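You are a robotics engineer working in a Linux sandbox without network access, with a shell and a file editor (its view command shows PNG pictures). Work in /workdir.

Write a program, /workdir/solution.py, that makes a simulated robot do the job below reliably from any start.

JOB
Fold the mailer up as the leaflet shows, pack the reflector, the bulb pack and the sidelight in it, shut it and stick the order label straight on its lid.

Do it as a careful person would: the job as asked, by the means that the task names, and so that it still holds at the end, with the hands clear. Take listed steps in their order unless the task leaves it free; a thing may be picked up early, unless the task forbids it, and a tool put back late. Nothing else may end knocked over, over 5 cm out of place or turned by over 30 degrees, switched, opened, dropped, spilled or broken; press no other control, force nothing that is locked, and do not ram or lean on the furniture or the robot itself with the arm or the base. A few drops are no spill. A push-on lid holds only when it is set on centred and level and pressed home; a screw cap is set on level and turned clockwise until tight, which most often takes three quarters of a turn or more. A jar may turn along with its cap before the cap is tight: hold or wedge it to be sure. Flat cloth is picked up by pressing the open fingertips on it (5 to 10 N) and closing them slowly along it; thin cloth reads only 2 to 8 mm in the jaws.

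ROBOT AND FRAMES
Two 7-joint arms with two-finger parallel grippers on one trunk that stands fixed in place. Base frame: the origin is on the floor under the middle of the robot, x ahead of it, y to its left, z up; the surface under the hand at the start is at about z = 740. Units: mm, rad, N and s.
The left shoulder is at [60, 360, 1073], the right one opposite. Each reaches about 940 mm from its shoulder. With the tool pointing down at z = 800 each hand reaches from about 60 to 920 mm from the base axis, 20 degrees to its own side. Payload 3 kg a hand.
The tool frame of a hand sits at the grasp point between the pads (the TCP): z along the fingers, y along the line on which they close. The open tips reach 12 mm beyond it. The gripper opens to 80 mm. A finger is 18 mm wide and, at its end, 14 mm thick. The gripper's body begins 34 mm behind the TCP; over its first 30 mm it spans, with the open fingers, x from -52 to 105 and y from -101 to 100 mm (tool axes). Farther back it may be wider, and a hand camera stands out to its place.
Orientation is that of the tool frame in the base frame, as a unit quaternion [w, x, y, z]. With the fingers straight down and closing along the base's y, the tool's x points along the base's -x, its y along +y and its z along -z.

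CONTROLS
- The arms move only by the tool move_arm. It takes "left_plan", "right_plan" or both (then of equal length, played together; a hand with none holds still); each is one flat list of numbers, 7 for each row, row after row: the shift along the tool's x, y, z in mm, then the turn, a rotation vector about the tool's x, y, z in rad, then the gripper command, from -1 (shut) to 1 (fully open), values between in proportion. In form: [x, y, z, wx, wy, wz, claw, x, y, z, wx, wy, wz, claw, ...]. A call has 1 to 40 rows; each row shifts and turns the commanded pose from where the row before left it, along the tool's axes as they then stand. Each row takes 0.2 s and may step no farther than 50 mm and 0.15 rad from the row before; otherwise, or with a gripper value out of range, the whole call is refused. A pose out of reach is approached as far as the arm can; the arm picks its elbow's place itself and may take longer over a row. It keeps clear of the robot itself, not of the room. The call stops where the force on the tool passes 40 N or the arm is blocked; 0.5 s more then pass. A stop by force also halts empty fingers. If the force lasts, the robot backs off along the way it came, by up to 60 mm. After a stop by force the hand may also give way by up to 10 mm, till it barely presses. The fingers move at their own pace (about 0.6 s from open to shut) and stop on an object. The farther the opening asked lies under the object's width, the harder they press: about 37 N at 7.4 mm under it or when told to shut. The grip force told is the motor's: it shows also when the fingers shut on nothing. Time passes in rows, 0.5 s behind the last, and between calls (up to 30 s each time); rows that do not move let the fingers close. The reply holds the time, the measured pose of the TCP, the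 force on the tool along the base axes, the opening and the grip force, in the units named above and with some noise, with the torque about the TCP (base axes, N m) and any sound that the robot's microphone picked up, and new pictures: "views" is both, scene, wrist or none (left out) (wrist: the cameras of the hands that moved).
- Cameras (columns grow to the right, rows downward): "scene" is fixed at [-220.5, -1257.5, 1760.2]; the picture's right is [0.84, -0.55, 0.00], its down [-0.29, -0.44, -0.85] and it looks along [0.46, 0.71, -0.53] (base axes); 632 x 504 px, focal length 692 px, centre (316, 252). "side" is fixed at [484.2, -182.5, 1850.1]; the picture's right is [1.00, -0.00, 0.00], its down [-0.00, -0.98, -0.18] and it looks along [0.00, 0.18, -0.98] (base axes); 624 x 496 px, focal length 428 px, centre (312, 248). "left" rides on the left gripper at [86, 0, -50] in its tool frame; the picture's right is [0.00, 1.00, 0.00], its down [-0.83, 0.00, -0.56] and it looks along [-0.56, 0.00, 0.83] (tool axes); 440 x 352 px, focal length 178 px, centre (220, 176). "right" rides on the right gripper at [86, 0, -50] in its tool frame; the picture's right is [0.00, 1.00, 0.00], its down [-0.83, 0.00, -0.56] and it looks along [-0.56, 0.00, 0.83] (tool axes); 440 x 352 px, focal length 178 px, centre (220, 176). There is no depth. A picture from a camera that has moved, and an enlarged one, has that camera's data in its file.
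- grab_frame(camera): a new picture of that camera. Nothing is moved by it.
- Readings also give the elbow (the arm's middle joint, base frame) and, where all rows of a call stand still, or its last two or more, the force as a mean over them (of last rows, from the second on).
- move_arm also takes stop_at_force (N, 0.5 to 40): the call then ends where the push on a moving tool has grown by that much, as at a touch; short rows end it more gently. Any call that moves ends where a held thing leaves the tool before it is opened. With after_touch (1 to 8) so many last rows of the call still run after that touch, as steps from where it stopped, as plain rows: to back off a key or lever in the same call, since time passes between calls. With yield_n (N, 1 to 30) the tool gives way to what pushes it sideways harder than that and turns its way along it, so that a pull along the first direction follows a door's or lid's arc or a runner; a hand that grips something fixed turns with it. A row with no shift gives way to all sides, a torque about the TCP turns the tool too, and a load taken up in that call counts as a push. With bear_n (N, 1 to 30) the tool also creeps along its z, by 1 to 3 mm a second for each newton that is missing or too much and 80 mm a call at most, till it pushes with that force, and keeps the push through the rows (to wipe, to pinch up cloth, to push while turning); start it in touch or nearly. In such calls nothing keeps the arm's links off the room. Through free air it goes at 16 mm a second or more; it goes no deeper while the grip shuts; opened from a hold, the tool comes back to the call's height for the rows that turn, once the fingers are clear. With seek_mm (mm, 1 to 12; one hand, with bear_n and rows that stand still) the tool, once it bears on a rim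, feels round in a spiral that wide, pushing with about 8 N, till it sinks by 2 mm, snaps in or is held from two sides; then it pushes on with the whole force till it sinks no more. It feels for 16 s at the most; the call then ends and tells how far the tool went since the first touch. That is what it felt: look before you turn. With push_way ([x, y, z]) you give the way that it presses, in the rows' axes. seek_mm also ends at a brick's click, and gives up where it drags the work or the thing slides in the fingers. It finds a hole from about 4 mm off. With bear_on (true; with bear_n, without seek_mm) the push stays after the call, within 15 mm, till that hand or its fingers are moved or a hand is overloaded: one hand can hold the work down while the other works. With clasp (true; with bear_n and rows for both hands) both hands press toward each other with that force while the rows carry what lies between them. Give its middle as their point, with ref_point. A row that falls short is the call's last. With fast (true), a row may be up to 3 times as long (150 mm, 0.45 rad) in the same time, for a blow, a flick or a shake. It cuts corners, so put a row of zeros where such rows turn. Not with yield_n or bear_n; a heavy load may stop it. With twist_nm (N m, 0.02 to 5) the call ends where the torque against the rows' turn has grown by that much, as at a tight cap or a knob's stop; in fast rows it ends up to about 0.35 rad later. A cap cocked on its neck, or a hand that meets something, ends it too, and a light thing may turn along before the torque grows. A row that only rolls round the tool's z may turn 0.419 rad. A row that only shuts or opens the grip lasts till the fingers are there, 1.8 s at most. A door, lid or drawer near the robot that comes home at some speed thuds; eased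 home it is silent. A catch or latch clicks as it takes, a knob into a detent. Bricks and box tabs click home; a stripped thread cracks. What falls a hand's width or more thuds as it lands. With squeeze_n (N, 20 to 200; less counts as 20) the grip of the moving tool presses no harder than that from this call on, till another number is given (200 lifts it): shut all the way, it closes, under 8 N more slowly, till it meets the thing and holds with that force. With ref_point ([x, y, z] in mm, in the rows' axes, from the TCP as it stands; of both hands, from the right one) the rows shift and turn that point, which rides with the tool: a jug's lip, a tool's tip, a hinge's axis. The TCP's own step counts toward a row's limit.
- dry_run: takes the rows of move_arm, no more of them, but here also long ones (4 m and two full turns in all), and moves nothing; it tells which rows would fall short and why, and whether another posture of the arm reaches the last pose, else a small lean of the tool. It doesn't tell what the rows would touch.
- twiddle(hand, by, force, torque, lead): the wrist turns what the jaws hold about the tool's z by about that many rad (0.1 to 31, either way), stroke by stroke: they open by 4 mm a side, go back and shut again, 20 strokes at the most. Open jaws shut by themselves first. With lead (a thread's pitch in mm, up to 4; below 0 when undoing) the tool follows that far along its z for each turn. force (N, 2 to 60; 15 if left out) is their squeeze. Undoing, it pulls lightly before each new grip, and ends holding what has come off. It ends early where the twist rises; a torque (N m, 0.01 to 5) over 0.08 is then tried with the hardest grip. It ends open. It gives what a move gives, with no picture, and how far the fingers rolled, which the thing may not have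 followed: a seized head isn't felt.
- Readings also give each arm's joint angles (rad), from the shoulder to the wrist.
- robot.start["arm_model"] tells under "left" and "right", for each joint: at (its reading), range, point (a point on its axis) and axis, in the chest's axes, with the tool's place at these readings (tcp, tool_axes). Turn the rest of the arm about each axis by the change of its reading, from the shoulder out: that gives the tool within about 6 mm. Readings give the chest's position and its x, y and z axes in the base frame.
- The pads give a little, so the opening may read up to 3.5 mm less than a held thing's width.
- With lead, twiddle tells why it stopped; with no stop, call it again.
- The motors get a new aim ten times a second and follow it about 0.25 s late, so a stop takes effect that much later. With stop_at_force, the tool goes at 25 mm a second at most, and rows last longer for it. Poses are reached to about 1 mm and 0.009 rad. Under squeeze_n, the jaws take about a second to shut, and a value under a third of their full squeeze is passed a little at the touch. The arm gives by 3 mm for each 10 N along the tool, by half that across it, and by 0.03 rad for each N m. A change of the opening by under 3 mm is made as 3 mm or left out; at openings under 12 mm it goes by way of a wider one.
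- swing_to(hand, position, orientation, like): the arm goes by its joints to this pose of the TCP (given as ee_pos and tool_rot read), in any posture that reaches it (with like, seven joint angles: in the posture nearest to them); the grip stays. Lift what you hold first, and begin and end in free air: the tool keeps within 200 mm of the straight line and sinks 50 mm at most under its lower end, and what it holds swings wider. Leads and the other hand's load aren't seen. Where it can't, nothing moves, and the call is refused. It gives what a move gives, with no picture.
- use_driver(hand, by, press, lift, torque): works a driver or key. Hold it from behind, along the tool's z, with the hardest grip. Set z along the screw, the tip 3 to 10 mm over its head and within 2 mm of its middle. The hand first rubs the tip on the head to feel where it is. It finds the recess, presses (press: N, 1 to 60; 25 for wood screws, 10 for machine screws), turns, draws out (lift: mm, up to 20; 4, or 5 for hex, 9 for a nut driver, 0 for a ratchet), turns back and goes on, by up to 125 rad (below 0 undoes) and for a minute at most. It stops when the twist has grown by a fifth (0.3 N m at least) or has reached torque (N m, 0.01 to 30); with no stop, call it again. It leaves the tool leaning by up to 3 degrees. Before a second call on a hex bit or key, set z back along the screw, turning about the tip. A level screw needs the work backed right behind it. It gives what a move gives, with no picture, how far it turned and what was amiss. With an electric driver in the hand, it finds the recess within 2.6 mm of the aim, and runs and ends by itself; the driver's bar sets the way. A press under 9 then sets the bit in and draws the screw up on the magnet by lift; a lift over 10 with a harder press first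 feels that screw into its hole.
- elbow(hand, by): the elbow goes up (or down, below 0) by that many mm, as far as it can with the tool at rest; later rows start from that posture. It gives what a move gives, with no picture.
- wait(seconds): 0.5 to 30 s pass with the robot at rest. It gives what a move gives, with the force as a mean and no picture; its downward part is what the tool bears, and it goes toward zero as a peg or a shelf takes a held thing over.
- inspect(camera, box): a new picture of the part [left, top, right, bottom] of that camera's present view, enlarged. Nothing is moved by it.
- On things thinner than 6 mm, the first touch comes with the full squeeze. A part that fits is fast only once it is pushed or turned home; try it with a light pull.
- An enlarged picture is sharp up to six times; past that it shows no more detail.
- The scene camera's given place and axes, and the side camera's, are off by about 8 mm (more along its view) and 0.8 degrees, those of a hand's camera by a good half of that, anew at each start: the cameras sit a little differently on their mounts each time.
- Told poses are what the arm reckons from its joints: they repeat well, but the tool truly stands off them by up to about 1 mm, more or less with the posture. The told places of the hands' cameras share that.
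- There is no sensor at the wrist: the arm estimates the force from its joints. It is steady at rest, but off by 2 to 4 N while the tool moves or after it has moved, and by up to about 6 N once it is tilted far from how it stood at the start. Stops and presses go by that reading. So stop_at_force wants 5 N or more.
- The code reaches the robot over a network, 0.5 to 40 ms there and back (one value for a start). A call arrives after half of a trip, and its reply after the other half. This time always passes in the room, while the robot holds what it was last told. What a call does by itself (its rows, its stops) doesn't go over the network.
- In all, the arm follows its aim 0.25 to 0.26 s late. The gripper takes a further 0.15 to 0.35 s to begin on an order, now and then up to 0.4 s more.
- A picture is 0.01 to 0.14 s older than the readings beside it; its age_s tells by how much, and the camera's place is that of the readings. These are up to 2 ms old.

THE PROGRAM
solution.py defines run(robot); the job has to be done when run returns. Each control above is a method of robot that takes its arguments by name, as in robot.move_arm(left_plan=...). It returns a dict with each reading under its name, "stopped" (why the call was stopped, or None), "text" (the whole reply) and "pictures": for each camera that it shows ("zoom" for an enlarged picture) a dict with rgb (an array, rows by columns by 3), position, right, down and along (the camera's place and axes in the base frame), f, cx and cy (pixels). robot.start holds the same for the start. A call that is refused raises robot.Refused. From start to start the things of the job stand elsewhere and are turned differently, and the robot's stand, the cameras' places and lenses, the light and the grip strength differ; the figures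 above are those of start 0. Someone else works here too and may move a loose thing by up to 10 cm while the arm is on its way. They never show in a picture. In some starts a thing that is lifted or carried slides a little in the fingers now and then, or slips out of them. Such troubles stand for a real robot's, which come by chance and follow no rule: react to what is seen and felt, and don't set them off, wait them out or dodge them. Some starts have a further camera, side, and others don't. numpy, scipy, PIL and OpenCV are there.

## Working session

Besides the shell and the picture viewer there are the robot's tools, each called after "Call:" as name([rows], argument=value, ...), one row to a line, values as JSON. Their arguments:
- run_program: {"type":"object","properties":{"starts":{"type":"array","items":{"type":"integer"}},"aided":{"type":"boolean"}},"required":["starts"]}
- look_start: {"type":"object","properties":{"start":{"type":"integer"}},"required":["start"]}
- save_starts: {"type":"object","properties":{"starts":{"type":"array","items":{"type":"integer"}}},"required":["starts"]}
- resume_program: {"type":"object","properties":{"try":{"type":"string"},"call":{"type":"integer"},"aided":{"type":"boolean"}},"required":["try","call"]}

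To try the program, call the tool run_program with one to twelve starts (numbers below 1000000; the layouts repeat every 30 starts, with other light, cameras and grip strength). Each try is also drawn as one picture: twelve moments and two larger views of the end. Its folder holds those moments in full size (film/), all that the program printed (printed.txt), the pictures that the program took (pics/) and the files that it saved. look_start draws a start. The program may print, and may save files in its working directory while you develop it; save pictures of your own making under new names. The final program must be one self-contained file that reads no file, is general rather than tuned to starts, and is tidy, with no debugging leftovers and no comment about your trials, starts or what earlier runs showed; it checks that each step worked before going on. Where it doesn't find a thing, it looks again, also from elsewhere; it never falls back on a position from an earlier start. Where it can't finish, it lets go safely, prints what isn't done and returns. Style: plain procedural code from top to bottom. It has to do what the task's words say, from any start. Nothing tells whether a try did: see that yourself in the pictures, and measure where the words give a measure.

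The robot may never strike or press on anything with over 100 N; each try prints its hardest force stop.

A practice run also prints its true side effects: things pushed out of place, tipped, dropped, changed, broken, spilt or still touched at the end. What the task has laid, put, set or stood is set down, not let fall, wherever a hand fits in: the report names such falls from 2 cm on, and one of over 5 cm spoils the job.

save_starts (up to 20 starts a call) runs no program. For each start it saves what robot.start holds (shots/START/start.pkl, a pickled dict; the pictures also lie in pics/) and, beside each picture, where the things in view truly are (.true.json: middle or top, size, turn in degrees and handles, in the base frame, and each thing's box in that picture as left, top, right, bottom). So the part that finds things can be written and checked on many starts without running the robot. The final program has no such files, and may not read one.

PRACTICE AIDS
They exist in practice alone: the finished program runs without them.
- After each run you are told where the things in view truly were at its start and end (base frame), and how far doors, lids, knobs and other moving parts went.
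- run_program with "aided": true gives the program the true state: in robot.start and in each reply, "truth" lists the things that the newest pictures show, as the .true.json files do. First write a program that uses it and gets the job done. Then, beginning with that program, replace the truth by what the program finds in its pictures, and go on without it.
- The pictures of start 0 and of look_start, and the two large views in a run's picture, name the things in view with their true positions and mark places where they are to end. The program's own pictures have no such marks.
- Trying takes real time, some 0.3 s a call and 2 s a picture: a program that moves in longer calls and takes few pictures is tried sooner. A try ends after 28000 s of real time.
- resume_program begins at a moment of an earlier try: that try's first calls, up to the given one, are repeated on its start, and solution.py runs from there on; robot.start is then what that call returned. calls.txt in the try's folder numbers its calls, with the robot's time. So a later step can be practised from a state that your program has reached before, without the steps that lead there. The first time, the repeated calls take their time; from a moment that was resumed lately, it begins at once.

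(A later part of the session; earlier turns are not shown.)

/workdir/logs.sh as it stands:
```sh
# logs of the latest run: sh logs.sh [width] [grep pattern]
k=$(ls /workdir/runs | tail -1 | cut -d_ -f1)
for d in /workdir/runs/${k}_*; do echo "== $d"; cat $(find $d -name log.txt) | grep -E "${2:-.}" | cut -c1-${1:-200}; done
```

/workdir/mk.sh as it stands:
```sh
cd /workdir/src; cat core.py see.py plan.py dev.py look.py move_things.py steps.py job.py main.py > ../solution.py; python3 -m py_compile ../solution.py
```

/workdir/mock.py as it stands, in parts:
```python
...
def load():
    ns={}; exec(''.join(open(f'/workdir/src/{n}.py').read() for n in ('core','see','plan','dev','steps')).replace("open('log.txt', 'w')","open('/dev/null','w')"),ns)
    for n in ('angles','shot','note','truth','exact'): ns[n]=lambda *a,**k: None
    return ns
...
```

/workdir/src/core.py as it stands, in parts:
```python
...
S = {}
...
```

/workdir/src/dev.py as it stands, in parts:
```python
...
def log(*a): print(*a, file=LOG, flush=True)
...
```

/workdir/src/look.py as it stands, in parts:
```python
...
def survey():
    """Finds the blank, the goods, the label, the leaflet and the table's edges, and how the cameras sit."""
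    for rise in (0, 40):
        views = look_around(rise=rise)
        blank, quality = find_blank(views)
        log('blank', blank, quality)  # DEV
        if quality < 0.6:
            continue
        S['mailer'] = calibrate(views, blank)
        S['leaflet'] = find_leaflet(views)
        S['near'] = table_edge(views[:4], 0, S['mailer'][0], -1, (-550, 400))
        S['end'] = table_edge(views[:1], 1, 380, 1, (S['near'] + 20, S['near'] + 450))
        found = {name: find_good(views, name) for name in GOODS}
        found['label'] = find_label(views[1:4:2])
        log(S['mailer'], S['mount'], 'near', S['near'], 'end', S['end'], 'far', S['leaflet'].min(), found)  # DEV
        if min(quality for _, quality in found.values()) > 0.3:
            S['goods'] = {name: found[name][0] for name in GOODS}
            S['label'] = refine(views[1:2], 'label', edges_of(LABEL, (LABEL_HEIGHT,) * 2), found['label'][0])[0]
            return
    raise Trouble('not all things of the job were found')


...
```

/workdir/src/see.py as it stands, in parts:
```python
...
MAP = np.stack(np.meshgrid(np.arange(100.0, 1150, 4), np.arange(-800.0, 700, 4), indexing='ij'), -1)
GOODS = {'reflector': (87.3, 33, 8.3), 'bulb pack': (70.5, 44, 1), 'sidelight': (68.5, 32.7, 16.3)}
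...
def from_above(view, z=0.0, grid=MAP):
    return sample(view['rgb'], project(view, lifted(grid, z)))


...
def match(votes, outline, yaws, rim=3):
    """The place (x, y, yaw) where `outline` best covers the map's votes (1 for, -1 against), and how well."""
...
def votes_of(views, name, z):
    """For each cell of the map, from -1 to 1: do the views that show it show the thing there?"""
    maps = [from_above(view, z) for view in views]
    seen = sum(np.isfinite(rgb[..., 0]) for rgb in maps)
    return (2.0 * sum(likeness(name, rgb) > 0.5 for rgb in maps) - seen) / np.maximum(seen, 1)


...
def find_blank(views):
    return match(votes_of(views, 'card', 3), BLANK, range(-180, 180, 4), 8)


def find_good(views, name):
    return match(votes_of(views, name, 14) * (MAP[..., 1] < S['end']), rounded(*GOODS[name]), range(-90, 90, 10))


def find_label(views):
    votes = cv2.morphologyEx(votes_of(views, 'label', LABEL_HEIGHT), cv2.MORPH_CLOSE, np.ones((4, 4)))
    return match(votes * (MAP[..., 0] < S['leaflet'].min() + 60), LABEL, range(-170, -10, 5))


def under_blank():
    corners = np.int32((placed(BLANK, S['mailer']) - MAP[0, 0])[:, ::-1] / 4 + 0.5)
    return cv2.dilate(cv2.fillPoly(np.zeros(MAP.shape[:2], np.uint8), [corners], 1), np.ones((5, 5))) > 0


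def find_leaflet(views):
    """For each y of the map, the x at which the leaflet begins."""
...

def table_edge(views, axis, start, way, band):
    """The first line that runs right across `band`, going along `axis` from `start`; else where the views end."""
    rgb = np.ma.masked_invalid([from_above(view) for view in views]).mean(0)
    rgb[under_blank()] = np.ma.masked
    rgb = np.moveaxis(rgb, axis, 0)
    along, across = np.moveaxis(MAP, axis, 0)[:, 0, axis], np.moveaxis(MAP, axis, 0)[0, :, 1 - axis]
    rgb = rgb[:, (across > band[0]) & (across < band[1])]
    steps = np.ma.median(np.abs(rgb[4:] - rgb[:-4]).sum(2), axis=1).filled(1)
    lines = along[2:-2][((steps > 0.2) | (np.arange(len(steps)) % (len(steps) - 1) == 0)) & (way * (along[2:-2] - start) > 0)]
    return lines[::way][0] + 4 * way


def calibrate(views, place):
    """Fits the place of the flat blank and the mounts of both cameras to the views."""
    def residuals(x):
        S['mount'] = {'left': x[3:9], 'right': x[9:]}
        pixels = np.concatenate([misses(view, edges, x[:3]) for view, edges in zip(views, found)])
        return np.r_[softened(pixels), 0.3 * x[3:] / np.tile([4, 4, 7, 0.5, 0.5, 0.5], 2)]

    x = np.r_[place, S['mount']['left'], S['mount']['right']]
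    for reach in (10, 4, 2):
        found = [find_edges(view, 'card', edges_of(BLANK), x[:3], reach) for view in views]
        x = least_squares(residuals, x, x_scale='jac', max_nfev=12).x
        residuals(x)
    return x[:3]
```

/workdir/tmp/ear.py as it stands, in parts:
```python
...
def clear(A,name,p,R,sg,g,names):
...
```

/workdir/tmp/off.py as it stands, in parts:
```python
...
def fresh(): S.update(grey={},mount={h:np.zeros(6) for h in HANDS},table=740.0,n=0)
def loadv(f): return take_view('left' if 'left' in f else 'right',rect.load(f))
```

```bash
cd /workdir && cat src/steps.py src/job.py src/main.py; cat tmp/off.py
```

```text
def press_down(hand, point, R, opening, height=120.0, side=1):
    """Presses the fingertips on the card at `point`, which holds the mailer on the table."""
    lowest = vec(6 * -np.sign(round(R[2, 0], 2)), 0, 9)
    touch = on_mailer((*point, 6), R, opening, lowest, side)
    travel(hand, shifted(touch, (0, 0, 8)), height)
    move(hand, [shifted(touch, (0, 0, -4))], step=2)


def withdraw(hand, height=130.0):
    """Lifts the hand off the work and takes it out to its own side."""
    p, R, opening = S['aim'][hand]
    z = max(p[2] + 10, S['table'] + height)
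    aside = vec(np.clip(p[0], 480, 650), S['mailer'][1] + 310 * SIDE[hand], z)
    move(hand, [(p + vec(0, 0, 10), R, opening), (vec(p[0], p[1], z), R, opening), (aside, R, opening)])


def inner_corner(R, inward, opening=80):
    """The outer tip corner of the finger that stands toward `inward`, in tool axes."""
    return vec(0, np.sign(R[:, 1] @ vec(*inward)) * (opening / 2 + 13.5), 12)


def fold_front_wall():
    press_down('left', (25, 26), attitude(270, 42, 90), 50)

    def at(y, z, lean=0.0):
        R = attitude(180, lean, 270)
        return on_mailer((-50, y, z), R, 80, inner_corner(R, (0, 1, 0)))

    travel('right', at(-121, 8))
    move('right', [at(-119, 0.3), at(-111.5, 0.3)], step=2.5)
    arc = along([(3, 60.5, 0), (60, 60, 0), (100, 59.5, 12), (125, 61, 14), (147, 62.5, 14)], 4)
    move('right', [at(-51.5 - r * cos(a) + 1.2 * sin(a), 1.5 + r * sin(a) - 1.2 * cos(a), lean) for a, r, lean in arc])
    angles()  # DEV
    order('wait', seconds=8)
    move('right', [at(-10, 60, 14), at(-60, 80, 8), at(-90, 90)], step=15)
    withdraw('left')


def lift_flap_edge():
    press_down('right', (35, 172), attitude(90, 42, 270), 50)
    R = attitude(180)

    def at(y, z):
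        return on_mailer((-38, y, z), R, 80, inner_corner(R, (0, -1, 0)))

    travel('left', at(277, 8))
    move('left', [at(275, 0.6), at(267, 0.6)], step=2.5)
    move('left', [at(214.2 + 53 * cos(a) + 1.2 * sin(a), 1.5 + 53 * sin(a) - 1.2 * cos(a)) for a in range(4, 53, 4)])
    angles()  # DEV
    order('wait', seconds=3)
    move('left', [at(265, 44), at(285, 40)], step=6)
    withdraw('right')


def raise_back_wall():
    press_down('right', (-188, 0), attitude(180), 66)

    def under(x, y, z, lean):
        return on_mailer((x, y, z), attitude(90, lean, 90), 12, (-9, 0, 12))

    travel('left', under(-30, 286, 12, 22))
    move('left', [under(-30, 277, 9, 24), under(-30, 260, 9, 24)], step=6)
    lift = along([(0, 260, 9, 24), (2, 257, 18, 33), (5, 251, 36, 43), (8, 243, 56, 52), (11, 232, 70, 58)], 1)
    slide = along([(0, 232, 70, 58), (9, 202, 74, 61), (18, 180, 87, 68), (27, 158, 94, 72), (36, 136, 90, 70),
                   (45, 112, 80, 64), (54, 90, 68, 58), (60, 74, 61, 53)], 1)
    arc = along([(72, 60, 50), (85, 56, 44), (100, 55, 33), (120, 55, 22), (143, 55, 12)], 4)
    way = [under(-30, *row[1:]) for row in lift]
    way += [under(-55 + 22 * abs((k + 1) % 6 - 3), y, z, lean) for k, y, z, lean in slide]
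    way += [under(0, 51.5 + r * cos(a), r * sin(a), lean) for a, r, lean in arc]
    move('left', way[:40])
    angles()  # DEV
    move('left', way[40:])
    angles()  # DEV
    order('wait', seconds=8)
    move('left', way[-1:72:-2])
    angles()  # DEV
    withdraw('right')


def other(hand):
    return HANDS[1 - HANDS.index(hand)]


def leant(camera, x, y):
    return attitude(camera, np.hypot(x, y), heading((x, y)))


def wall_grip(hand, opening, z=45.0, y=0.0, tilt=0.0):
    """The hold on the front wall, which leans out a little; `tilt` lifts the far end of the mailer."""
    edge = vec(88.2, 0, 0)
    point = edge + rot_y(tilt) @ (vec(55, y - 53.5, z) - edge)
    return on_mailer(point, rot_y(tilt) @ rot_x(2.6) @ attitude(0, 25, 0), opening, side=-SIDE[hand])


def take_front_wall(hand):
    travel(hand, backed(wall_grip(hand, 40, y=-3), 40), 150)
    move(hand, [wall_grip(hand, 40, y=-3), wall_grip(hand, 0, y=-1), wall_grip(hand, 0, y=-1), wall_grip(hand, 0)], step=15)


def carry(hand, goal):
    """Slides the mailer, held by its front wall, to the place (x, y, yaw)."""
    start = vec(*S['mailer'])
    n = int(max(np.linalg.norm(goal[:2] - start[:2]) / 15, abs(goal[2] - start[2]) / 5)) + 1
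    way = []
    for t in np.arange(n + 1) / n:
        S['mailer'] = start + (goal - start) * t
        way.append(wall_grip(hand, 0, 46.5))
    move(hand, way + [wall_grip(hand, 0, 43)])


def fold_front_ear(hand):
    side = -SIDE[hand]

    def at(a, z=26.0):
        off = 1.5 + 9 * abs(cos(a)) + 6.75 * abs(sin(a))
        point = (85 + 30 * cos(a) + off * sin(a), -51.5 + 30 * sin(a) - off * cos(a), z)
        R = attitude(270)
        return on_mailer(point, R, 80, vec(0, 46.75 * np.sign(R[:, 1] @ vec(-1, 0, 0)), 12), side)

    travel(hand, at(-35, 80), 130)
    move(hand, [at(-35)] + [at(a) for a in range(-25, 156, 10)], step=20)
    angles()  # DEV
    order('wait', seconds=8)
    move(hand, [at(140), at(125), at(110), at(95), at(95, 90)], step=20)
    angles()  # DEV


def fold_back_ear(hand, behind):
    side = -SIDE[hand]
    table = [(-10, 1, 36, -8, 124, 72 + behind, 36), (15, -8, 38, -3, 127, 56 + behind / 2, 38), (40, -16, 41, 2, 119, 39, 41),
             (65, -50, 40, -13, 108, 30, 41), (90, -83, 40, -29, 92, 29, 41), (125, -100, 46, -31, 72, 26, 42), (158, -98, 37, -32, 57, 36, 38)]
    way = [on_mailer(row[4:], leant(*row[1:4]), 63, (0, -38.25, 12), side) for row in along(table, 5)]
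    travel(hand, shifted(way[0], (0, SIDE[hand] * 70, 10), 80), 200)
    move(hand, [shifted(way[0], (0, 0, 0), 80)], step=20)
    move(hand, way, step=20)
    angles()  # DEV
    order('wait', seconds=8)
    move(hand, way[-1:18:-2])
    angles()  # DEV
    withdraw(hand, 200)


def fold_side_wall(hand):
    holder = other(hand)

    def at(x, z, camera, lean, opening):
        """The inner finger's tip at (x, z)."""
        return on_mailer((x, -8, z), rot_x(8 * (camera - 180) / 90) @ attitude(camera, lean, 0), opening, (0, opening / 2, 12), -SIDE[hand])

    def astride(z, lean, opening):
        """The outer finger's tip on the outer wall at the height z."""
        return on_mailer((90.3, -8, z), rot_x(8) @ attitude(270, lean, 0), opening, (0, -opening / 2, 12), -SIDE[hand])

    travel(hand, at(245, 20, 180, 48, 0), 240)
    move(holder, [wall_grip(holder, 0, tilt=7)], turn=0.03)
    angles()  # DEV
    move(hand, [at(235, 11, 180, 48, 0), at(202, 11, 180, 48, 0)], step=12)
    move_both({hand: [at(202 - k, 11 + 5.5 * k, 180, 49, 0) for k in range(1, 6)],
               holder: [wall_grip(holder, 0, 45 - 0.4 * k, tilt=7 - 1.4 * k) for k in range(1, 6)]})
    angles()  # DEV
    curl = along([(0, 197, 38, 180, 50, 0), (4, 178, 64, 180, 50, 0), (8, 157, 84, 200, 50, 0), (14, 135, 93, 240, 50, 0),
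                  (19, 110, 96, 270, 50, 0), (23, 90, 99, 270, 50, 49), (27, 59, 93, 270, 50, 49)], 1)
    move(hand, [at(*row[1:]) for row in curl])
    angles()  # DEV
    let_go_front_wall(holder)
    angles()  # DEV
    push_lid_upright(holder)
    roll = along([(0, 55, 50, 49), (6, 42, 35, 45), (11, 37, 20, 38), (15, 32, 8, 30.5), (18, 29, 0, 23)], 1)
    way = [astride(*row[1:]) for row in roll]
    move(hand, way[:14])
    order('wait', seconds=5)
    move(hand, way[14:])
    clicks = S['clicks']
    for _ in range(4):
        move(hand, [astride(25.5, 0, 22)], step=2)
        angles()  # DEV
        move(hand, [astride(z, 0, opening) for z, opening in ((25.5, 19), (25.8, 16), (26.1, 13), (26.5, 10))])
        grip(hand, 0)
        angles()  # DEV
        move(hand, [shifted(S['aim'][hand], (0, 0, -8.5))], step=2)
        angles()  # DEV
        grip(hand, 14)
        move(hand, [shifted(S['aim'][hand], (0, -2.5 * SIDE[hand], -1))], step=2)
        angles()  # DEV
        if S['clicks'] > clicks:
            break
    move(hand, [backed(S['aim'][hand], 70)[:2] + (22,)], step=15)
    move(holder, [shifted(S['aim'][holder], (20, 0, 70))])
    withdraw(hand, 250)
    return S['clicks'] > clicks


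def let_go_front_wall(hand):
    move(hand, [wall_grip(hand, 30, 44)] * 4 + [backed(wall_grip(hand, 30), 45)], step=15)


def push_lid_upright(hand):
    """Pushes the back wall upright by the flap, so that its ears pass under the tops of the side walls."""
    def at(y, z):
        return on_mailer((15, y, z), attitude(0, 25, 0), 0, side=-SIDE[hand])

    travel(hand, at(185, 240), 250)
    move(hand, [at(185, 172), at(150, 178), at(100, 186), at(60, 188), at(44, 188)], step=12)
    angles()  # DEV


def put_in(name, x, y, z, lean):
    def at(x, y, z, lean=0.0, opening=0):
        return on_mailer((x, y - 8, z), rot_y(lean) @ attitude(270), opening)

    opening = GOODS[name][1] + 5
    travel('left', at(-250, -15, 32), 44)
    travel('left', at(x, -15, 90, lean), 102)
    move('left', [at(x, y, 88, lean), at(x, y, z, lean)], step=12)
    angles()  # DEV
    move('left', [at(x, y, z, lean, opening)] * 3 + [at(x, y, 90, lean, opening), at(x, -15, 92, lean, opening)], step=20)
    goods()  # DEV
    travel('left', at(-250, -15, 92, 0, 80), 104)


def from_side(hand, point, opening, finger):
    return on_mailer(point, attitude(180, 77, 0), opening, finger, -SIDE[hand])


def hold_box(hand):
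    """Presses the fingertips on the top of the side wall."""
    touch = from_side(hand, (86, -10, 66), 44, (-9, 0, 12))
    travel(hand, shifted(touch, (0, 35 * SIDE[hand], 12)), 130)
    move(hand, [shifted(touch, (0, 0, 5))], step=12)
    move(hand, [shifted(touch, (0, 0, -2.5))], step=2.5)


def let_go_box(hand):
    p, R, opening = S['aim'][hand]
    move(hand, [(p + vec(0, 0, 8), R, opening), (p + vec(0, 70 * SIDE[hand], 30), R, opening)], step=20)


def lean_lid_back(hand):
    def at(y, z):
        return on_mailer((15, y, z), attitude(0, 25, 0), 0, side=-SIDE[hand])

    travel(hand, at(-35, 225), 240)
    move(hand, [at(-35, 192), at(20, 196), at(62, 196)], step=10)
    angles()  # DEV
    order('wait', seconds=5)
    move(hand, [at(0, 196), at(-10, 240)], step=15)
    angles()  # DEV


def fold_wing(hand):
    def at(a, r, opening):
        corner = opening / 2 + 13.5 * (a < 90)
        point = (77.2 + r * cos(a) + 1.5 * sin(a), 54 - r * sin(a) + 1.5 * cos(a), 98)
        R = attitude(180, 77, 0)
        return from_side(hand, point, opening, (0, corner * np.sign(R[:, 1] @ vec(0, -1, 0)), 12))

    out = along([(-25, 36, 40), (85, 36, 40)], 10)
    back = along([(95, 24, 40), (115, 30, 34), (135, 32, 26), (155, 32, 16.5)], 5)
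    first = at(*out[0])
    travel(hand, shifted(first, (0, 50 * SIDE[hand], 10)), 130)
    move(hand, [at(*row) for row in out], step=20)
    angles()  # DEV
    move(hand, [at(*row) for row in back])
    angles()  # DEV
    order('wait', seconds=8)
    move(hand, [at(*row[:2], row[2] + 6) for row in back[::-2]] + [backed(at(*back[0][:2], 46), 50)], step=15)
    angles()  # DEV


def over_lid(hand, y, z, lean, opening, depth=12):
    """The hand astride lid and flap, with the point `depth` of its rear finger's face at (y, z)."""
    return on_mailer((12, y, z), rot_x(lean) @ attitude(0), opening, (0, -opening / 2, depth), -SIDE[hand])


def fold_flap(hand):
    """Presses the flap over with the palm, while the fingers keep it from slipping away."""
    travel(hand, over_lid(hand, 85, 240, 0, 80), 250)
    press = [over_lid(hand, y, z, 0, opening, -34) for y, z, opening in ((85, 222, 80), (72, 205, 80), (58, 180, 80), (54, 167, 80), (54, 167, 63))]
    move(hand, press, step=8)
    angles()  # DEV
    tilt = [over_lid(hand, 53.5, 166.5, lean, 63, -34) for lean in range(6, 49, 6)]
    move(hand, tilt)
    angles()  # DEV
    order('wait', seconds=8)
    move(hand, tilt[::-1] + [over_lid(hand, 55, 170, 0, 80, -34)])
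    angles()  # DEV


def shut_lid(hand):
    opening = 44

    def push(lid, reach, lean):
        """The rear fingertip on the lid."""
        return over_lid(hand, *(vec(51.5, 64.5) + rot_z(lid)[:2, :2] @ vec(1.0, reach)), lean, opening)

    def tuck(lid, flap):
        """The front fingertip on the flap, and the rear one just over the lid."""
        tip = vec(0, 99.7) + rot_z(flap)[:2, :2] @ vec(1.0, 30)
        lean = max(0, lid - np.degrees(np.arccos((2.0 - tip[0]) / opening)))
        y, z = vec(51.5, 64.5) + rot_z(lid)[:2, :2] @ tip + opening * vec(cos(lean), sin(lean))
        return over_lid(hand, y, z, lean, opening)

    first = tuck(0, 78)
    move(hand, [shifted(S['aim'][hand], (0, 0, 62)), shifted(first, (0, 0, 12)), shifted(first, (0, 0, 12))], step=20)
    for part in ([(0, 78), (10, 90), (34, 96)], [(34, 96), (50, 113)], [(50, 113), (58, 113), (66, 109)]):
        move(hand, [tuck(*row) for row in along(part, 2.5)])
        angles()  # DEV
    move(hand, [push(*row) for row in along([(67, 60, 19), (72, 60, 12), (78, 60, 2), (87, 60, -8)], 1.5)])
    angles()  # DEV
    for press in (0, 1.5, 3):
        move(hand, [shifted(push(90, 60, -8), (0, 0, -press))], step=2)
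        angles()  # DEV
    move(hand, [shifted(push(90, 60, -8), (0, 0, 60))], step=5)
    angles()  # DEV


def label_grip(place, opening, shift=(0, 0, 0)):
    """The pinch on the near right corner of the label, which lies at `place` (x, y, z, yaw)."""
    R = rot_z(place[3]) @ attitude(270, 59, 0)
    return vec(*place[:3]) + rot_z(place[3]) @ (vec(22, -19, 0) + vec(*shift)) - 12 * R[:, 2], R, opening


def stick_label():
    def held(x, z, opening=0):
        return on_mailer((x, -19, 66 + z), attitude(270, 59, 0), opening)

    def press(x, z):
        return on_mailer((x, 0, 66 + z), attitude(180, 25, 180), 12, (9, 0, 12))

    travel('right', held(30, 50), 140)
    move('right', [held(30.5, 35), held(34, 26), held(36.5, 19)], step=3)
    lab()  # DEV
    travel('left', press(-10, 20), 140)
    move('left', [press(-10, 4), press(-10, -2)], step=4)
    lab()  # DEV
    move('right', [held(36.5, 19, 13)] * 4)
    lab()  # DEV
    move('right', [held(56, 22, 13), held(80, 34, 13)], step=4)
    lab()  # DEV
    withdraw('right', 150)
    move('left', [press(52, -2), press(52, 30)], step=4)
    lab()  # DEV
    withdraw('left', 150)
    lab()  # DEV


def hold_facing(hand):
    """Takes the mailer by its front wall and, unless it stands there, slides it to the place facing the robot."""
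    take_front_wall(hand)
    if np.abs(S['mailer'] - S['facing']).max() > 8 or abs(S['mailer'][2] + 90) > 3:
        carry(hand, S['facing'])


def front_wall():
    fold_front_wall()
    S['folded'].add('front wall')
    return is_bare(look_at_mailer(), (-60, -30, 30, 60), (-68,), (3,))


def back_wall():
    lift_flap_edge()
    raise_back_wall()
    withdraw('left', 280)
    S['folded'].add('back wall')
    return is_bare(look_at_mailer(), (-50, 0, 50), (150, 190), (3,))


def ears(hand):
    hold_facing(other(hand))
    fold_front_ear(hand)
    fold_back_ear(hand, 14 * (hand == 'left'))
    views = look_from({hand: on_mailer((150, 0, 180), attitude(0), 80, side=-SIDE[hand])})
    let_go_front_wall(other(hand))
    look_at_mailer()
    return all(is_bare(views, (105, 115, 125), (y,), (35, 42), -SIDE[hand]) for y in (-54, 54))


def side_wall(hand):
    hold_facing(other(hand))
    clicked = fold_side_wall(hand)
    S['folded'].add(hand + ' wall')
    return is_bare(look_at_mailer(), (115, 150), (-30, 0, 30), (3,), -SIDE[hand]) and clicked


def run(robot):
    begin(robot); S['quiet'] = 1
    try:
        survey(); choose_places(); log(S['crosswise'], S['facing'])
        clear_the_way(); lay_crosswise(); save('crosswise')
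        for name, stage, *args in (('front', front_wall), ('back', back_wall), ('ears r', ears, 'right'), ('ears l', ears, 'left'), ('side l', side_wall, 'left'), ('side r', side_wall, 'right')):
            ok = stage(*args); log(name, ok); angles(); save(name)
            if not ok: break
    except Trouble as e:
        log('TROUBLE', e); print(e)
import sys; sys.path.insert(0,'/workdir')
import numpy as np, pickle, rect, glob, cv2, json
np.set_printoptions(precision=2,suppress=True,linewidth=200); np.seterr(all='ignore')
exec(''.join(open(f'/workdir/src/{n}.py').read() for n in ('core','see','plan')))
L=pickle.load(open('/workdir/tmp/lay.pkl','rb'))
def fresh(): S.update(grey={},mount={h:np.zeros(6) for h in HANDS},table=740.0,n=0)
def loadv(f): return take_view('left' if 'left' in f else 'right',rect.load(f))
```

```bash
cd /workdir && ls runs/050_start5 runs/050_start5/pics | head -60; sh logs.sh 260 | head -30; cat rect.py | head -30; cat mont.py; ls tmp | head -80
```

```text
runs/050_start5:
calls.txt
film
film.png
log.txt
pics
printed.txt
solution.py

runs/050_start5/pics:
000_left.json
000_left.png
000_right.json
000_right.png
000_scene.json
000_scene.png
000_side.json
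000_side.png
002_left.json
002_left.png
003_right.json
003_right.png
006_left.json
006_left.png
007_right.json
007_right.png
009_left.json
009_left.png
010_right.json
010_right.png
013_left.json
013_left.png
014_right.json
014_right.png
016_left.json
016_left.png
017_right.json
017_right.png
020_left.json
020_left.png
== /workdir/runs/050_start5
blank [740. -28.  76.] 0.8924905
[736.31 -31.77  77.01] {'left': array([ 3.34,  1.39, -2.46,  0.24, -0.73,  0.12]), 'right': array([ 3.26, -2.27,  4.85,  0.83, -0.12, -0.36])} near 652.0 end 648.0 far 1000.0 {'reflector': (array([560., 216., -70.]), np.float32(0.8740606)), 'bulb pack': (array
[758.    56.11   0.  ] [762.   146.11 -90.  ]
  sidelight#17 [647.4 340.  -17.6] [-0.6 -0.  -7.6] 1.0
   width 30.4
TROUBLE there is no free spot to put the goods aside
== /workdir/runs/050_start9
blank [ 400.  -68. -112.] 0.88940847
[ 402.16  -63.72 -112.24] {'left': array([ 1.81, -2.94,  4.85,  0.44, -0.09,  0.11]), 'right': array([  0.44,   2.71, -11.51,   0.07,  -1.04,  -0.01])} near 392.0 end 596.0 far 708.0 {'reflector': (array([280., 284., -70.]), np.float32(0.8530595)), 'bulb pack'
[466.   -68.04   0.  ] [502.    21.96 -90.  ]
  bulb pack#17 [514.2 326.8  51.8] [-1.8 -1.2  1.8] 1.0
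   width 42.0
  sidelight#24 [399.6 285.9 -26.9] [-0.4 -2.1  3.1] 1.0
   width 29.8
  reflector#32 [282.3 281.3 -67.5] [ 2.3 -2.7  2.5] 1.0
   width 32.8
  reflector#40 [463.5 285.1   0. ] [1.5 0.1 0. ] 0.99
   width 34.0
  look#48 [ 402.4  -63.4 -112.3] moved [ 0.2  0.3 -0. ] 0.93
TROUBLE there is no room to turn the blank
import numpy as np, json, cv2
from PIL import Image
def load(p):
    c=json.load(open(p.replace('.png','.json'))); c['rgb']=np.array(Image.open(p).convert('RGB')); return c
def proj(c,P):
    d=np.asarray(P,float)-np.array(c['position']); z=d@np.array(c['along'])
    return np.stack([c['cx']+c['f']*(d@np.array(c['right']))/z,c['cy']+c['f']*(d@np.array(c['down']))/z],-1)
def rect(c,o,yaw,xr,yr,s=3,z=None):
    xs=np.arange(xr[0],xr[1],1/s); ys=np.arange(yr[1],yr[0],-1/s)
    X,Y=np.meshgrid(xs,ys); ca,sa=np.cos(yaw),np.sin(yaw)
    P=np.stack([o[0]+ca*X-sa*Y,o[1]+sa*X+ca*Y,np.full_like(X,o[2])],-1)
    uv=(proj(c,P)-0.5).astype(np.float32)
    return cv2.remap(c['rgb'],uv[...,0],uv[...,1],cv2.INTER_CUBIC)
def grid(im,xr,yr,s,step=20):
    im=im.copy()
    for x in range(int(np.ceil(xr[0]/step))*step,int(xr[1]),step):
        u=int((x-xr[0])*s); im[::4,u]=(255,255,0); cv2.putText(im,str(x),(u+2,12),0,0.4,(255,255,255),1)
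    for y in range(int(np.ceil(yr[0]/step))*step,int(yr[1]),step):
        v=min(int((yr[1]-y)*s),im.shape[0]-1); im[v,::4]=(255,255,0); cv2.putText(im,str(y),(2,v-2),0,0.4,(255,255,255),1)
    return im
import sys
from PIL import Image, ImageDraw
def mont(files,out,cols=3,w=None):
    ims=[Image.open(f).convert('RGB') for f in files]
    if w: ims=[im.resize((w,int(im.height*w/im.width)),Image.LANCZOS) for im in ims]
    cw=max(i.width for i in ims); ch=max(i.height for i in ims)
    rows=(len(ims)+cols-1)//cols
    W=Image.new('RGB',(cw*cols,ch*rows))
    d=ImageDraw.Draw(W)
    for i,im in enumerate(ims):
        W.paste(im,((i%cols)*cw,(i//cols)*ch)); d.text(((i%cols)*cw+3,(i//cols)*ch+3),files[i].split('/')[-1],fill=(255,255,0))
    W.save(out)
if __name__=='__main__':
    mont(sys.argv[4:],sys.argv[1],int(sys.argv[2]),int(sys.argv[3]) or None)
a.png
col.py
ear.py
g0.png
g1.png
g2.png
g3.png
g4.png
lay.pkl
lay.py
leaf.png
m.png
o1
o2
off.py
sides.png
t1.py
t10.py
t11.py
t12.py
t13.py
t2.py
t3.py
t4.py
t5.py
t6.py
t7.py
t8.py
t9.py
```

```bash
cd /workdir && cat > tmp/t14.py <<'EOF'
exec(open('/workdir/tmp/off.py').read())
ims=[]
for d in ('050_start5','050_start9'):
    fresh()
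    fs=[f for f in sorted(glob.glob(f'/workdir/runs/{d}/pics/*.png')) if not f.split('/')[-1].startswith('000')][:10]
    views=[loadv(f) for f in fs]
    b,q=find_blank(views); S['mailer']=calibrate(views,b)
    rgb = np.ma.masked_invalid([from_above(view) for view in views[:4]]).mean(0)
    rgb[under_blank()] = np.ma.masked
    ims.append(np.uint8(np.clip(rgb.filled(0)*120,0,255))[::-1,::-1])
    band=(-550,400); across=MAP[0,:,1]
    r=rgb[:, (across > band[0]) & (across < band[1])]
    st=np.ma.median(np.abs(r[4:] - r[:-4]).sum(2), axis=1).filled(1)
    print(d,[(int(x),round(float(s),2)) for x,s in zip(MAP[2:-2,0,0],st) if s>0.13 and x<S['mailer'][0]])
cv2.imwrite('/workdir/tmp/a.png',cv2.resize(np.hstack(ims)[...,::-1],None,fx=1.8,fy=1.8))
EOF
python3 tmp/t14.py
```

```text
050_start5 [(156, 0.51), (160, 0.52), (164, 0.53), (168, 0.39), (208, 0.18), (212, 1.47), (216, 1.75), (220, 1.42), (224, 0.91), (228, 0.21), (356, 0.14), (376, 0.14), (380, 0.16), (384, 0.21), (388, 0.17), (392, 0.14), (444, 0.28), (448, 0.26), (452, 0.24), (456, 0.3), (532, 0.15), (536, 0.14), (540, 0.19), (544, 0.32), (548, 0.28), (632, 0.17), (636, 0.22), (640, 0.29), (644, 0.34), (648, 0.41), (652, 0.35), (656, 0.31), (660, 0.2), (664, 0.14)]
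050_start9 [(152, 0.13), (156, 0.67), (160, 0.7), (164, 0.72), (168, 0.55), (188, 0.21), (192, 1.85), (196, 2.82), (200, 2.77), (204, 2.44), (208, 0.75), (380, 0.18), (384, 0.23), (388, 0.35), (392, 0.33), (396, 0.28), (400, 0.15)]
```

View /workdir/tmp/a.png

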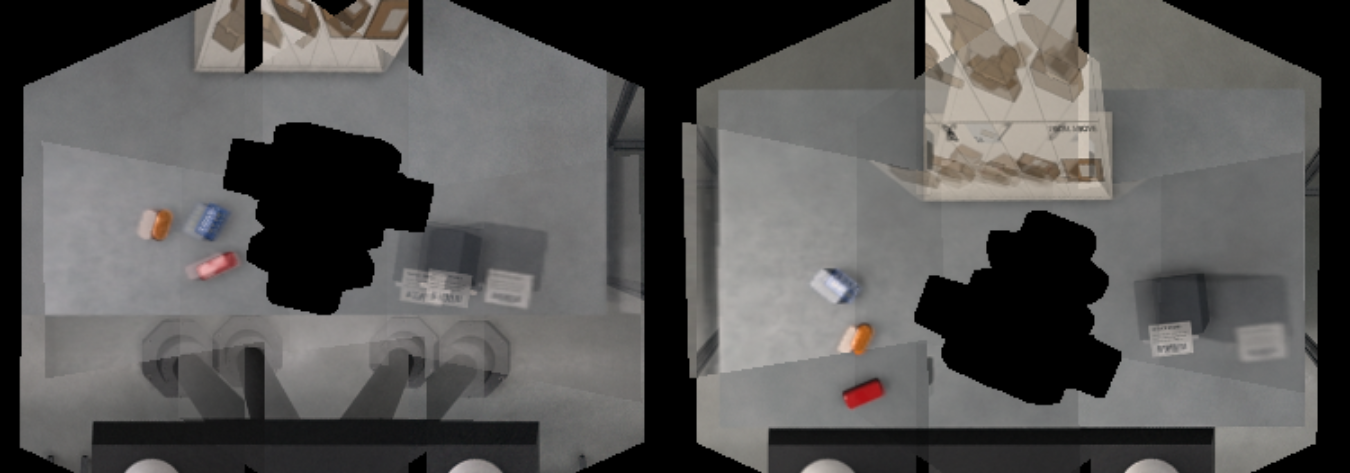

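```bash
cd /workdir && cat > tmp/t14.py <<'EOF'
exec(open('/workdir/tmp/off.py').read())
def steps_of(views, axis, band):
    maps = np.moveaxis(np.ma.masked_invalid([from_above(view).sum(2) for view in views]), axis + 1, 1)
    across = np.moveaxis(MAP, axis, 0)[0, :, 1 - axis]
    maps = maps[:, :, (across > band[0]) & (across < band[1])]
    st = np.abs(maps[:, 4:] - maps[:, :-4]).min(0)
    return np.nanquantile(st.filled(np.nan), 0.45, axis=1)
for d in sorted(glob.glob('/workdir/runs/04[7-9]*')+glob.glob('/workdir/runs/05*')):
    fresh()
    fs=[f for f in sorted(glob.glob(f'{d}/pics/*.png')) if not f.split('/')[-1].startswith('000') and ('left' in f or 'right' in f)][:10]
    views=[loadv(f) for f in fs]
    b,q=find_blank(views); S['mailer']=calibrate(views,b)
    st=steps_of(views[:4],0,(-700,450))
    print(d[-12:],[(int(x),round(float(s),2)) for x,s in zip(MAP[2:-2,0,0],st) if s>0.07 and 180<x<S['mailer'][0]])
EOF
python3 tmp/t14.py 2>&1 | grep -v Warn | cut -c1-420
```

```text
  return fnb._ureduce(a,
/047_start14 [(296, 0.17), (300, 0.08), (304, 0.19), (308, 0.15), (312, 0.09), (320, 0.1), (324, 0.07), (332, 0.08), (336, 0.09), (340, 0.07), (380, 0.09), (384, 0.08), (388, 0.13), (392, 0.14), (396, 0.1), (400, 0.13), (404, 0.15), (408, 0.12), (412, 0.18), (416, 0.21), (420, 0.14), (424, 0.16), (428, 0.21), (432, 0.19), (436, 0.21), (440, 0.16), (444, 0.13), (448, 0.08)]
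s/048_start0 [(244, 0.12), (248, 0.09), (252, 0.08), (256, 0.09), (260, 0.09), (444, 0.09), (448, 0.1), (452, 0.09)]
/048_start14 [(188, 0.19), (192, 2.19), (196, 2.65), (200, 2.66), (204, 2.06), (208, 0.27)]
/048_start17 [(212, 0.1), (216, 0.12), (220, 0.15)]
s/048_start3 [(200, 0.08), (204, 1.45), (208, 2.44), (212, 2.4), (216, 2.39), (220, 0.47), (284, 0.07), (288, 0.09), (292, 0.3), (296, 0.29), (300, 0.29), (304, 0.22)]
s/048_start5 [(252, 0.08), (260, 0.07)]
s/048_start9 [(188, 0.13), (192, 1.8), (196, 2.27), (200, 2.2), (204, 1.44), (208, 0.31)]
/049_start13 [(212, 0.22), (216, 0.24), (220, 0.23), (224, 0.09), (228, 0.09), (248, 0.08), (252, 0.1), (256, 0.09), (260, 0.08), (264, 0.08), (268, 0.08), (272, 0.07), (392, 0.09), (396, 0.14), (400, 0.14), (404, 0.14), (408, 0.07)]
s/049_start5 [(208, 0.07), (212, 0.23), (216, 0.31), (220, 0.26), (256, 0.07), (260, 0.08), (264, 0.08), (268, 0.08), (272, 0.08), (276, 0.07), (288, 0.08), (444, 0.07), (448, 0.08)]
s/049_start9 [(188, 0.11), (192, 1.61), (196, 2.34), (200, 2.31), (204, 1.99), (208, 0.46)]
s/050_start5 [(212, 0.25), (216, 0.31), (220, 0.26), (260, 0.08), (264, 0.09), (268, 0.09), (272, 0.08), (276, 0.07), (288, 0.07), (444, 0.07), (448, 0.08)]
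s/050_start9 [(188, 0.11), (192, 1.66), (196, 2.34), (200, 2.32), (204, 1.9), (208, 0.44)]
```

```bash
cd /workdir && cat > tmp/t14.py <<'EOF'
exec(open('/workdir/tmp/off.py').read())
import warnings; warnings.simplefilter('ignore')
def steps_of(views, axis, band):
    maps = np.moveaxis(np.array([from_above(view) for view in views]), axis + 1, 1)
    across = np.moveaxis(MAP, axis, 0)[0, :, 1 - axis]
    maps = maps[:, :, (across > band[0]) & (across < band[1])]
    st = np.abs(maps[:, 4:] - maps[:, :-4]).sum(3)
    return np.nanmedian(np.moveaxis(st,0,1).reshape(st.shape[1],-1),axis=1)
for d in sorted(glob.glob('/workdir/runs/04[8-9]*')+glob.glob('/workdir/runs/05*')):
    fresh()
    fs=[f for f in sorted(glob.glob(f'{d}/pics/*.png')) if not f.split('/')[-1].startswith('000') and ('left' in f or 'right' in f)][:10]
    views=[loadv(f) for f in fs]
    b,q=find_blank(views); S['mailer']=calibrate(views,b)
    gx=min(find_good(views,n)[0][0] for n in GOODS)
    st=steps_of(views,0,(-700,450))
    print(d[-12:],gx,np.nanmedian(st).round(3),[(int(x),round(float(s),2)) for x,s in zip(MAP[2:-2,0,0],st) if s>0.1 and 190<x<gx])
EOF
python3 tmp/t14.py 2>&1 | cut -c1-420; python3 - <<'EOF'
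import pickle,numpy as np
L=pickle.load(open('/workdir/tmp/lay.pkl','rb'))
print(type(L), list(L[0].keys()) if hasattr(L[0],'keys') else L[0])
EOF
```

```text
Traceback (most recent call last):
  File "/workdir/tmp/t14.py", line 14, in <module>
    gx=min(find_good(views,n)[0][0] for n in GOODS)
  File "/workdir/tmp/t14.py", line 14, in <genexpr>
    gx=min(find_good(views,n)[0][0] for n in GOODS)
           ~~~~~~~~~^^^^^^^^^
  File "<string>", line 344, in find_good
KeyError: 'end'
<class 'dict'> ['mailer', 'reflector', 'mailer inside', 'bulb pack', 'sidelight', 'order label', 'mailer right lid wing', 'mailer right back ear', 'mailer right inner wall', 'label feeder', 'mailer left back ear', 'mailer left inner wall', 'mailer right wall top', 'mailer left wall top', 'mailer left lid wing', 'mailer tuck flap']
```

```bash
cd /workdir && sed -i "s/^    fresh()/    fresh(); S['end']=640/" tmp/t14.py && python3 tmp/t14.py 2>&1 | cut -c1-420; python3 - <<'EOF'
import pickle,numpy as np
L=pickle.load(open('/workdir/tmp/lay.pkl','rb'))
xe=[448,296,332,308,328,452,236,200,300,204,248,300,248,400,204,240,228,252,220,212]
for k in range(20):
    l=L[k]; c=lambda n: l[n].get('centre',l[n].get('top'))
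    print(k,xe[k],[int(c(n)[0]-xe[k]) for n in ('reflector','bulb pack','sidelight','order label','mailer')])
EOF
```

```text
s/048_start0 580.0 0.076 [(224, 0.15), (232, 0.11), (236, 0.13), (240, 0.15), (244, 0.14), (248, 0.11), (252, 0.12), (256, 0.12), (260, 0.12), (264, 0.12), (328, 0.11), (332, 0.12), (336, 0.12), (340, 0.11), (344, 0.11), (348, 0.11), (424, 0.12), (428, 0.13), (432, 0.12), (436, 0.11), (440, 0.12), (444, 0.3), (448, 0.32), (452, 0.33), (456, 0.27)]
/048_start14 396.0 0.062 [(192, 2.4), (196, 2.89), (200, 2.84), (204, 2.01), (208, 0.45)]
/048_start17 496.0 0.058 [(204, 0.17), (208, 0.12), (212, 0.15), (216, 0.28), (220, 0.35), (224, 0.2), (228, 0.22), (232, 0.16), (236, 0.13), (240, 0.1), (244, 0.2), (248, 0.24), (252, 0.23), (256, 0.21), (440, 0.11), (444, 0.12), (448, 0.12), (452, 0.12), (456, 0.11)]
s/048_start3 476.0 0.065 [(204, 1.52), (208, 2.49), (212, 2.46), (216, 2.45), (220, 0.58), (288, 0.12), (292, 0.34), (296, 0.43), (300, 0.43), (304, 0.32), (456, 0.1), (460, 0.12), (464, 0.14), (468, 0.13), (472, 0.11)]
s/048_start5 560.0 0.072 [(240, 0.1), (244, 0.11), (248, 0.13), (252, 0.14), (256, 0.12), (260, 0.15), (264, 0.16), (268, 0.16), (272, 0.15), (276, 0.13), (368, 0.11), (372, 0.11), (376, 0.11), (380, 0.11), (444, 0.31), (448, 0.37), (452, 0.37), (456, 0.33), (520, 0.1), (524, 0.1)]
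s/048_start9 280.0 0.06 [(192, 2.18), (196, 2.89), (200, 2.86), (204, 2.34), (208, 0.43)]
/049_start13 540.0 0.059 [(212, 0.1), (216, 0.12), (220, 0.12), (240, 0.12), (244, 0.14), (248, 0.14), (252, 0.13), (256, 0.12), (316, 0.11), (320, 0.11), (324, 0.12), (328, 0.12), (332, 0.13), (336, 0.14), (340, 0.13), (344, 0.12), (348, 0.14), (352, 0.14), (356, 0.11), (388, 0.13), (392, 0.39), (396, 0.7), (400, 0.66), (404, 0.35), (408, 0.19)]
s/049_start5 560.0 0.082 [(212, 0.11), (216, 0.12), (220, 0.12), (240, 0.1), (244, 0.11), (248, 0.13), (252, 0.12), (256, 0.12), (260, 0.11), (280, 0.1), (284, 0.11), (288, 0.1), (292, 0.1), (296, 0.11), (300, 0.11), (304, 0.12), (308, 0.12), (312, 0.11), (316, 0.1), (332, 0.12), (336, 0.14), (340, 0.15), (344, 0.15), (348, 0.14), (352, 0.14), (356, 0.15), (360, 0.14), (364, 0.15), (368, 0.14), (372, 0.12), (376, 0.1
s/049_start9 280.0 0.061 [(192, 1.79), (196, 2.82), (200, 2.8), (204, 2.16), (208, 0.61)]
s/050_start5 560.0 0.081 [(212, 0.11), (216, 0.12), (220, 0.12), (244, 0.11), (248, 0.12), (252, 0.12), (256, 0.12), (260, 0.11), (280, 0.1), (284, 0.11), (288, 0.11), (292, 0.1), (296, 0.11), (300, 0.11), (304, 0.11), (308, 0.12), (312, 0.1), (332, 0.12), (336, 0.14), (340, 0.15), (344, 0.15), (348, 0.14), (352, 0.14), (356, 0.15), (360, 0.14), (364, 0.15), (368, 0.14), (372, 0.12), (376, 0.11), (380, 0.1), (384, 0.
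s/050_start9 280.0 0.06 [(192, 1.83), (196, 2.86), (200, 2.82), (204, 2.12), (208, 0.58)]
0 448 [380, 157, 128, 73, 232]
1 296 [191, 84, 342, 89, 129]
2 332 [162, 311, 135, 282, 203]
3 308 [222, 172, 297, 189, 223]
4 328 [204, 416, 81, 117, 144]
5 452 [107, 202, 196, 67, 284]
6 236 [132, 369, 114, 326, 187]
7 200 [118, 128, 300, 222, 356]
8 300 [116, 241, 346, 129, 162]
9 204 [77, 311, 196, 220, 198]
10 248 [233, 333, 78, 222, 251]
11 300 [61, 334, 192, 234, 188]
12 248 [118, 364, 258, 113, 259]
13 400 [195, 330, 142, 121, 238]
14 204 [287, 364, 194, 150, 218]
15 240 [241, 395, 376, 148, 177]
16 228 [323, 281, 167, 141, 171]
17 252 [242, 396, 292, 222, 103]
18 220 [207, 263, 372, 322, 209]
19 212 [160, 347, 249, 355, 195]
```

```bash
cd /workdir && python3 - <<'EOF'
import re
s=open('src/see.py').read()
a=s.index('def table_edge'); b=s.index('def calibrate')
s=s[:a]+'''def table_edge(views, axis, start, way, band):
    """The first line that runs right across `band`, going along `axis` from `start`; else where the views end."""
    grid = np.moveaxis(MAP, axis, 0)
    grid = grid[:, (grid[0, :, 1 - axis] > band[0]) & (grid[0, :, 1 - axis] < band[1])]
    rgb = np.concatenate([from_above(view, 0, np.ascontiguousarray(grid)) for view in views], 1)
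    steps = np.ma.median(np.ma.masked_invalid(np.abs(rgb[4:] - rgb[:-4]).sum(2)), axis=1).filled(1)
    steps[[0, -1]] = 1
    lines = grid[2:-2, 0, axis][steps > 0.18]
    return lines[way * (lines - start) > 0][::way][0] + 4 * way


'''+s[b:]
s=s.replace("return match(votes_of(views, name, 14) * (MAP[..., 1] < S['end']), rounded","return match(votes_of(views, name, 14) * (MAP[..., 1] < S.get('end', 640)), rounded")
open('src/see.py','w').write(s)
s=open('src/look.py').read()
old=s[s.index("        S['near'] = table_edge"):s.index("        log(S['mailer'], S['mount']")]
new='''        found = {name: find_good(views, name) for name in GOODS}
        found['label'] = find_label(views[1:4:2])
        places = np.array([place for place, _ in found.values()])
        S['near'] = max(table_edge(views, 0, places[:, 0].min() - 30, -1, (-700, 450)), S['leaflet'].min() - 560)
        S['end'] = table_edge(views, 1, max(places[:, 1].max() + 30, 380), 1, (S['near'] + 20, S['near'] + 450))
'''
s=s.replace(old,new)
open('src/look.py','w').write(s)
EOF
cat > tmp/t14.py <<'EOF'
exec(open('/workdir/tmp/off.py').read())
for d in sorted(glob.glob('/workdir/runs/04[8-9]*')+glob.glob('/workdir/runs/05*')):
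    S.clear(); fresh()
    fs=[f for f in sorted(glob.glob(f'{d}/pics/*.png')) if not f.split('/')[-1].startswith('000') and ('left' in f or 'right' in f)][:10]
    views=[loadv(f) for f in fs]
    b,q=find_blank(views); S['mailer']=calibrate(views,b); S['leaflet']=find_leaflet(views)
    found = {name: find_good(views, name) for name in GOODS}
    found['label'] = find_label(views[1:4:2])
    places = np.array([place for place, _ in found.values()])
    S['near'] = max(table_edge(views, 0, places[:, 0].min() - 30, -1, (-700, 450)), S['leaflet'].min() - 560)
    S['end'] = table_edge(views, 1, max(places[:, 1].max() + 30, 380), 1, (S['near'] + 20, S['near'] + 450))
    print(d[-12:],S['near'],S['end'],S['leaflet'].min(),[round(float(q),2) for _,q in found.values()])
EOF
python3 tmp/t14.py
```

```text
s/048_start0 452.0 544.0 908.0 [0.8, 0.52, 0.77, 0.83]
/048_start14 204.0 444.0 692.0 [0.81, 0.72, 0.85, 0.91]
/048_start17 252.0 640.0 704.0 [0.69, 0.41, 0.87, 0.83]
s/048_start3 300.0 488.0 784.0 [0.83, 0.35, 0.85, 0.89]
s/048_start5 452.0 644.0 992.0 [0.75, 0.55, 0.83, 0.9]
s/048_start9 204.0 588.0 708.0 [0.86, 0.31, 0.83, 0.91]
/049_start13 404.0 596.0 860.0 [0.82, 0.67, 0.8, 0.87]
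s/049_start5 452.0 648.0 1000.0 [0.87, 0.57, 0.86, 0.88]
s/049_start9 204.0 596.0 708.0 [0.85, 0.53, 0.85, 0.93]
s/050_start5 452.0 648.0 1000.0 [0.87, 0.58, 0.86, 0.87]
s/050_start9 204.0 596.0 708.0 [0.85, 0.53, 0.86, 0.94]
```

```bash
cd /workdir && sed -i "s/for _, quality in found.values()) > 0.3:/for _, quality in found.values()) > 0.2:/" src/look.py && sh mk.sh
```

```text
(no output)
```

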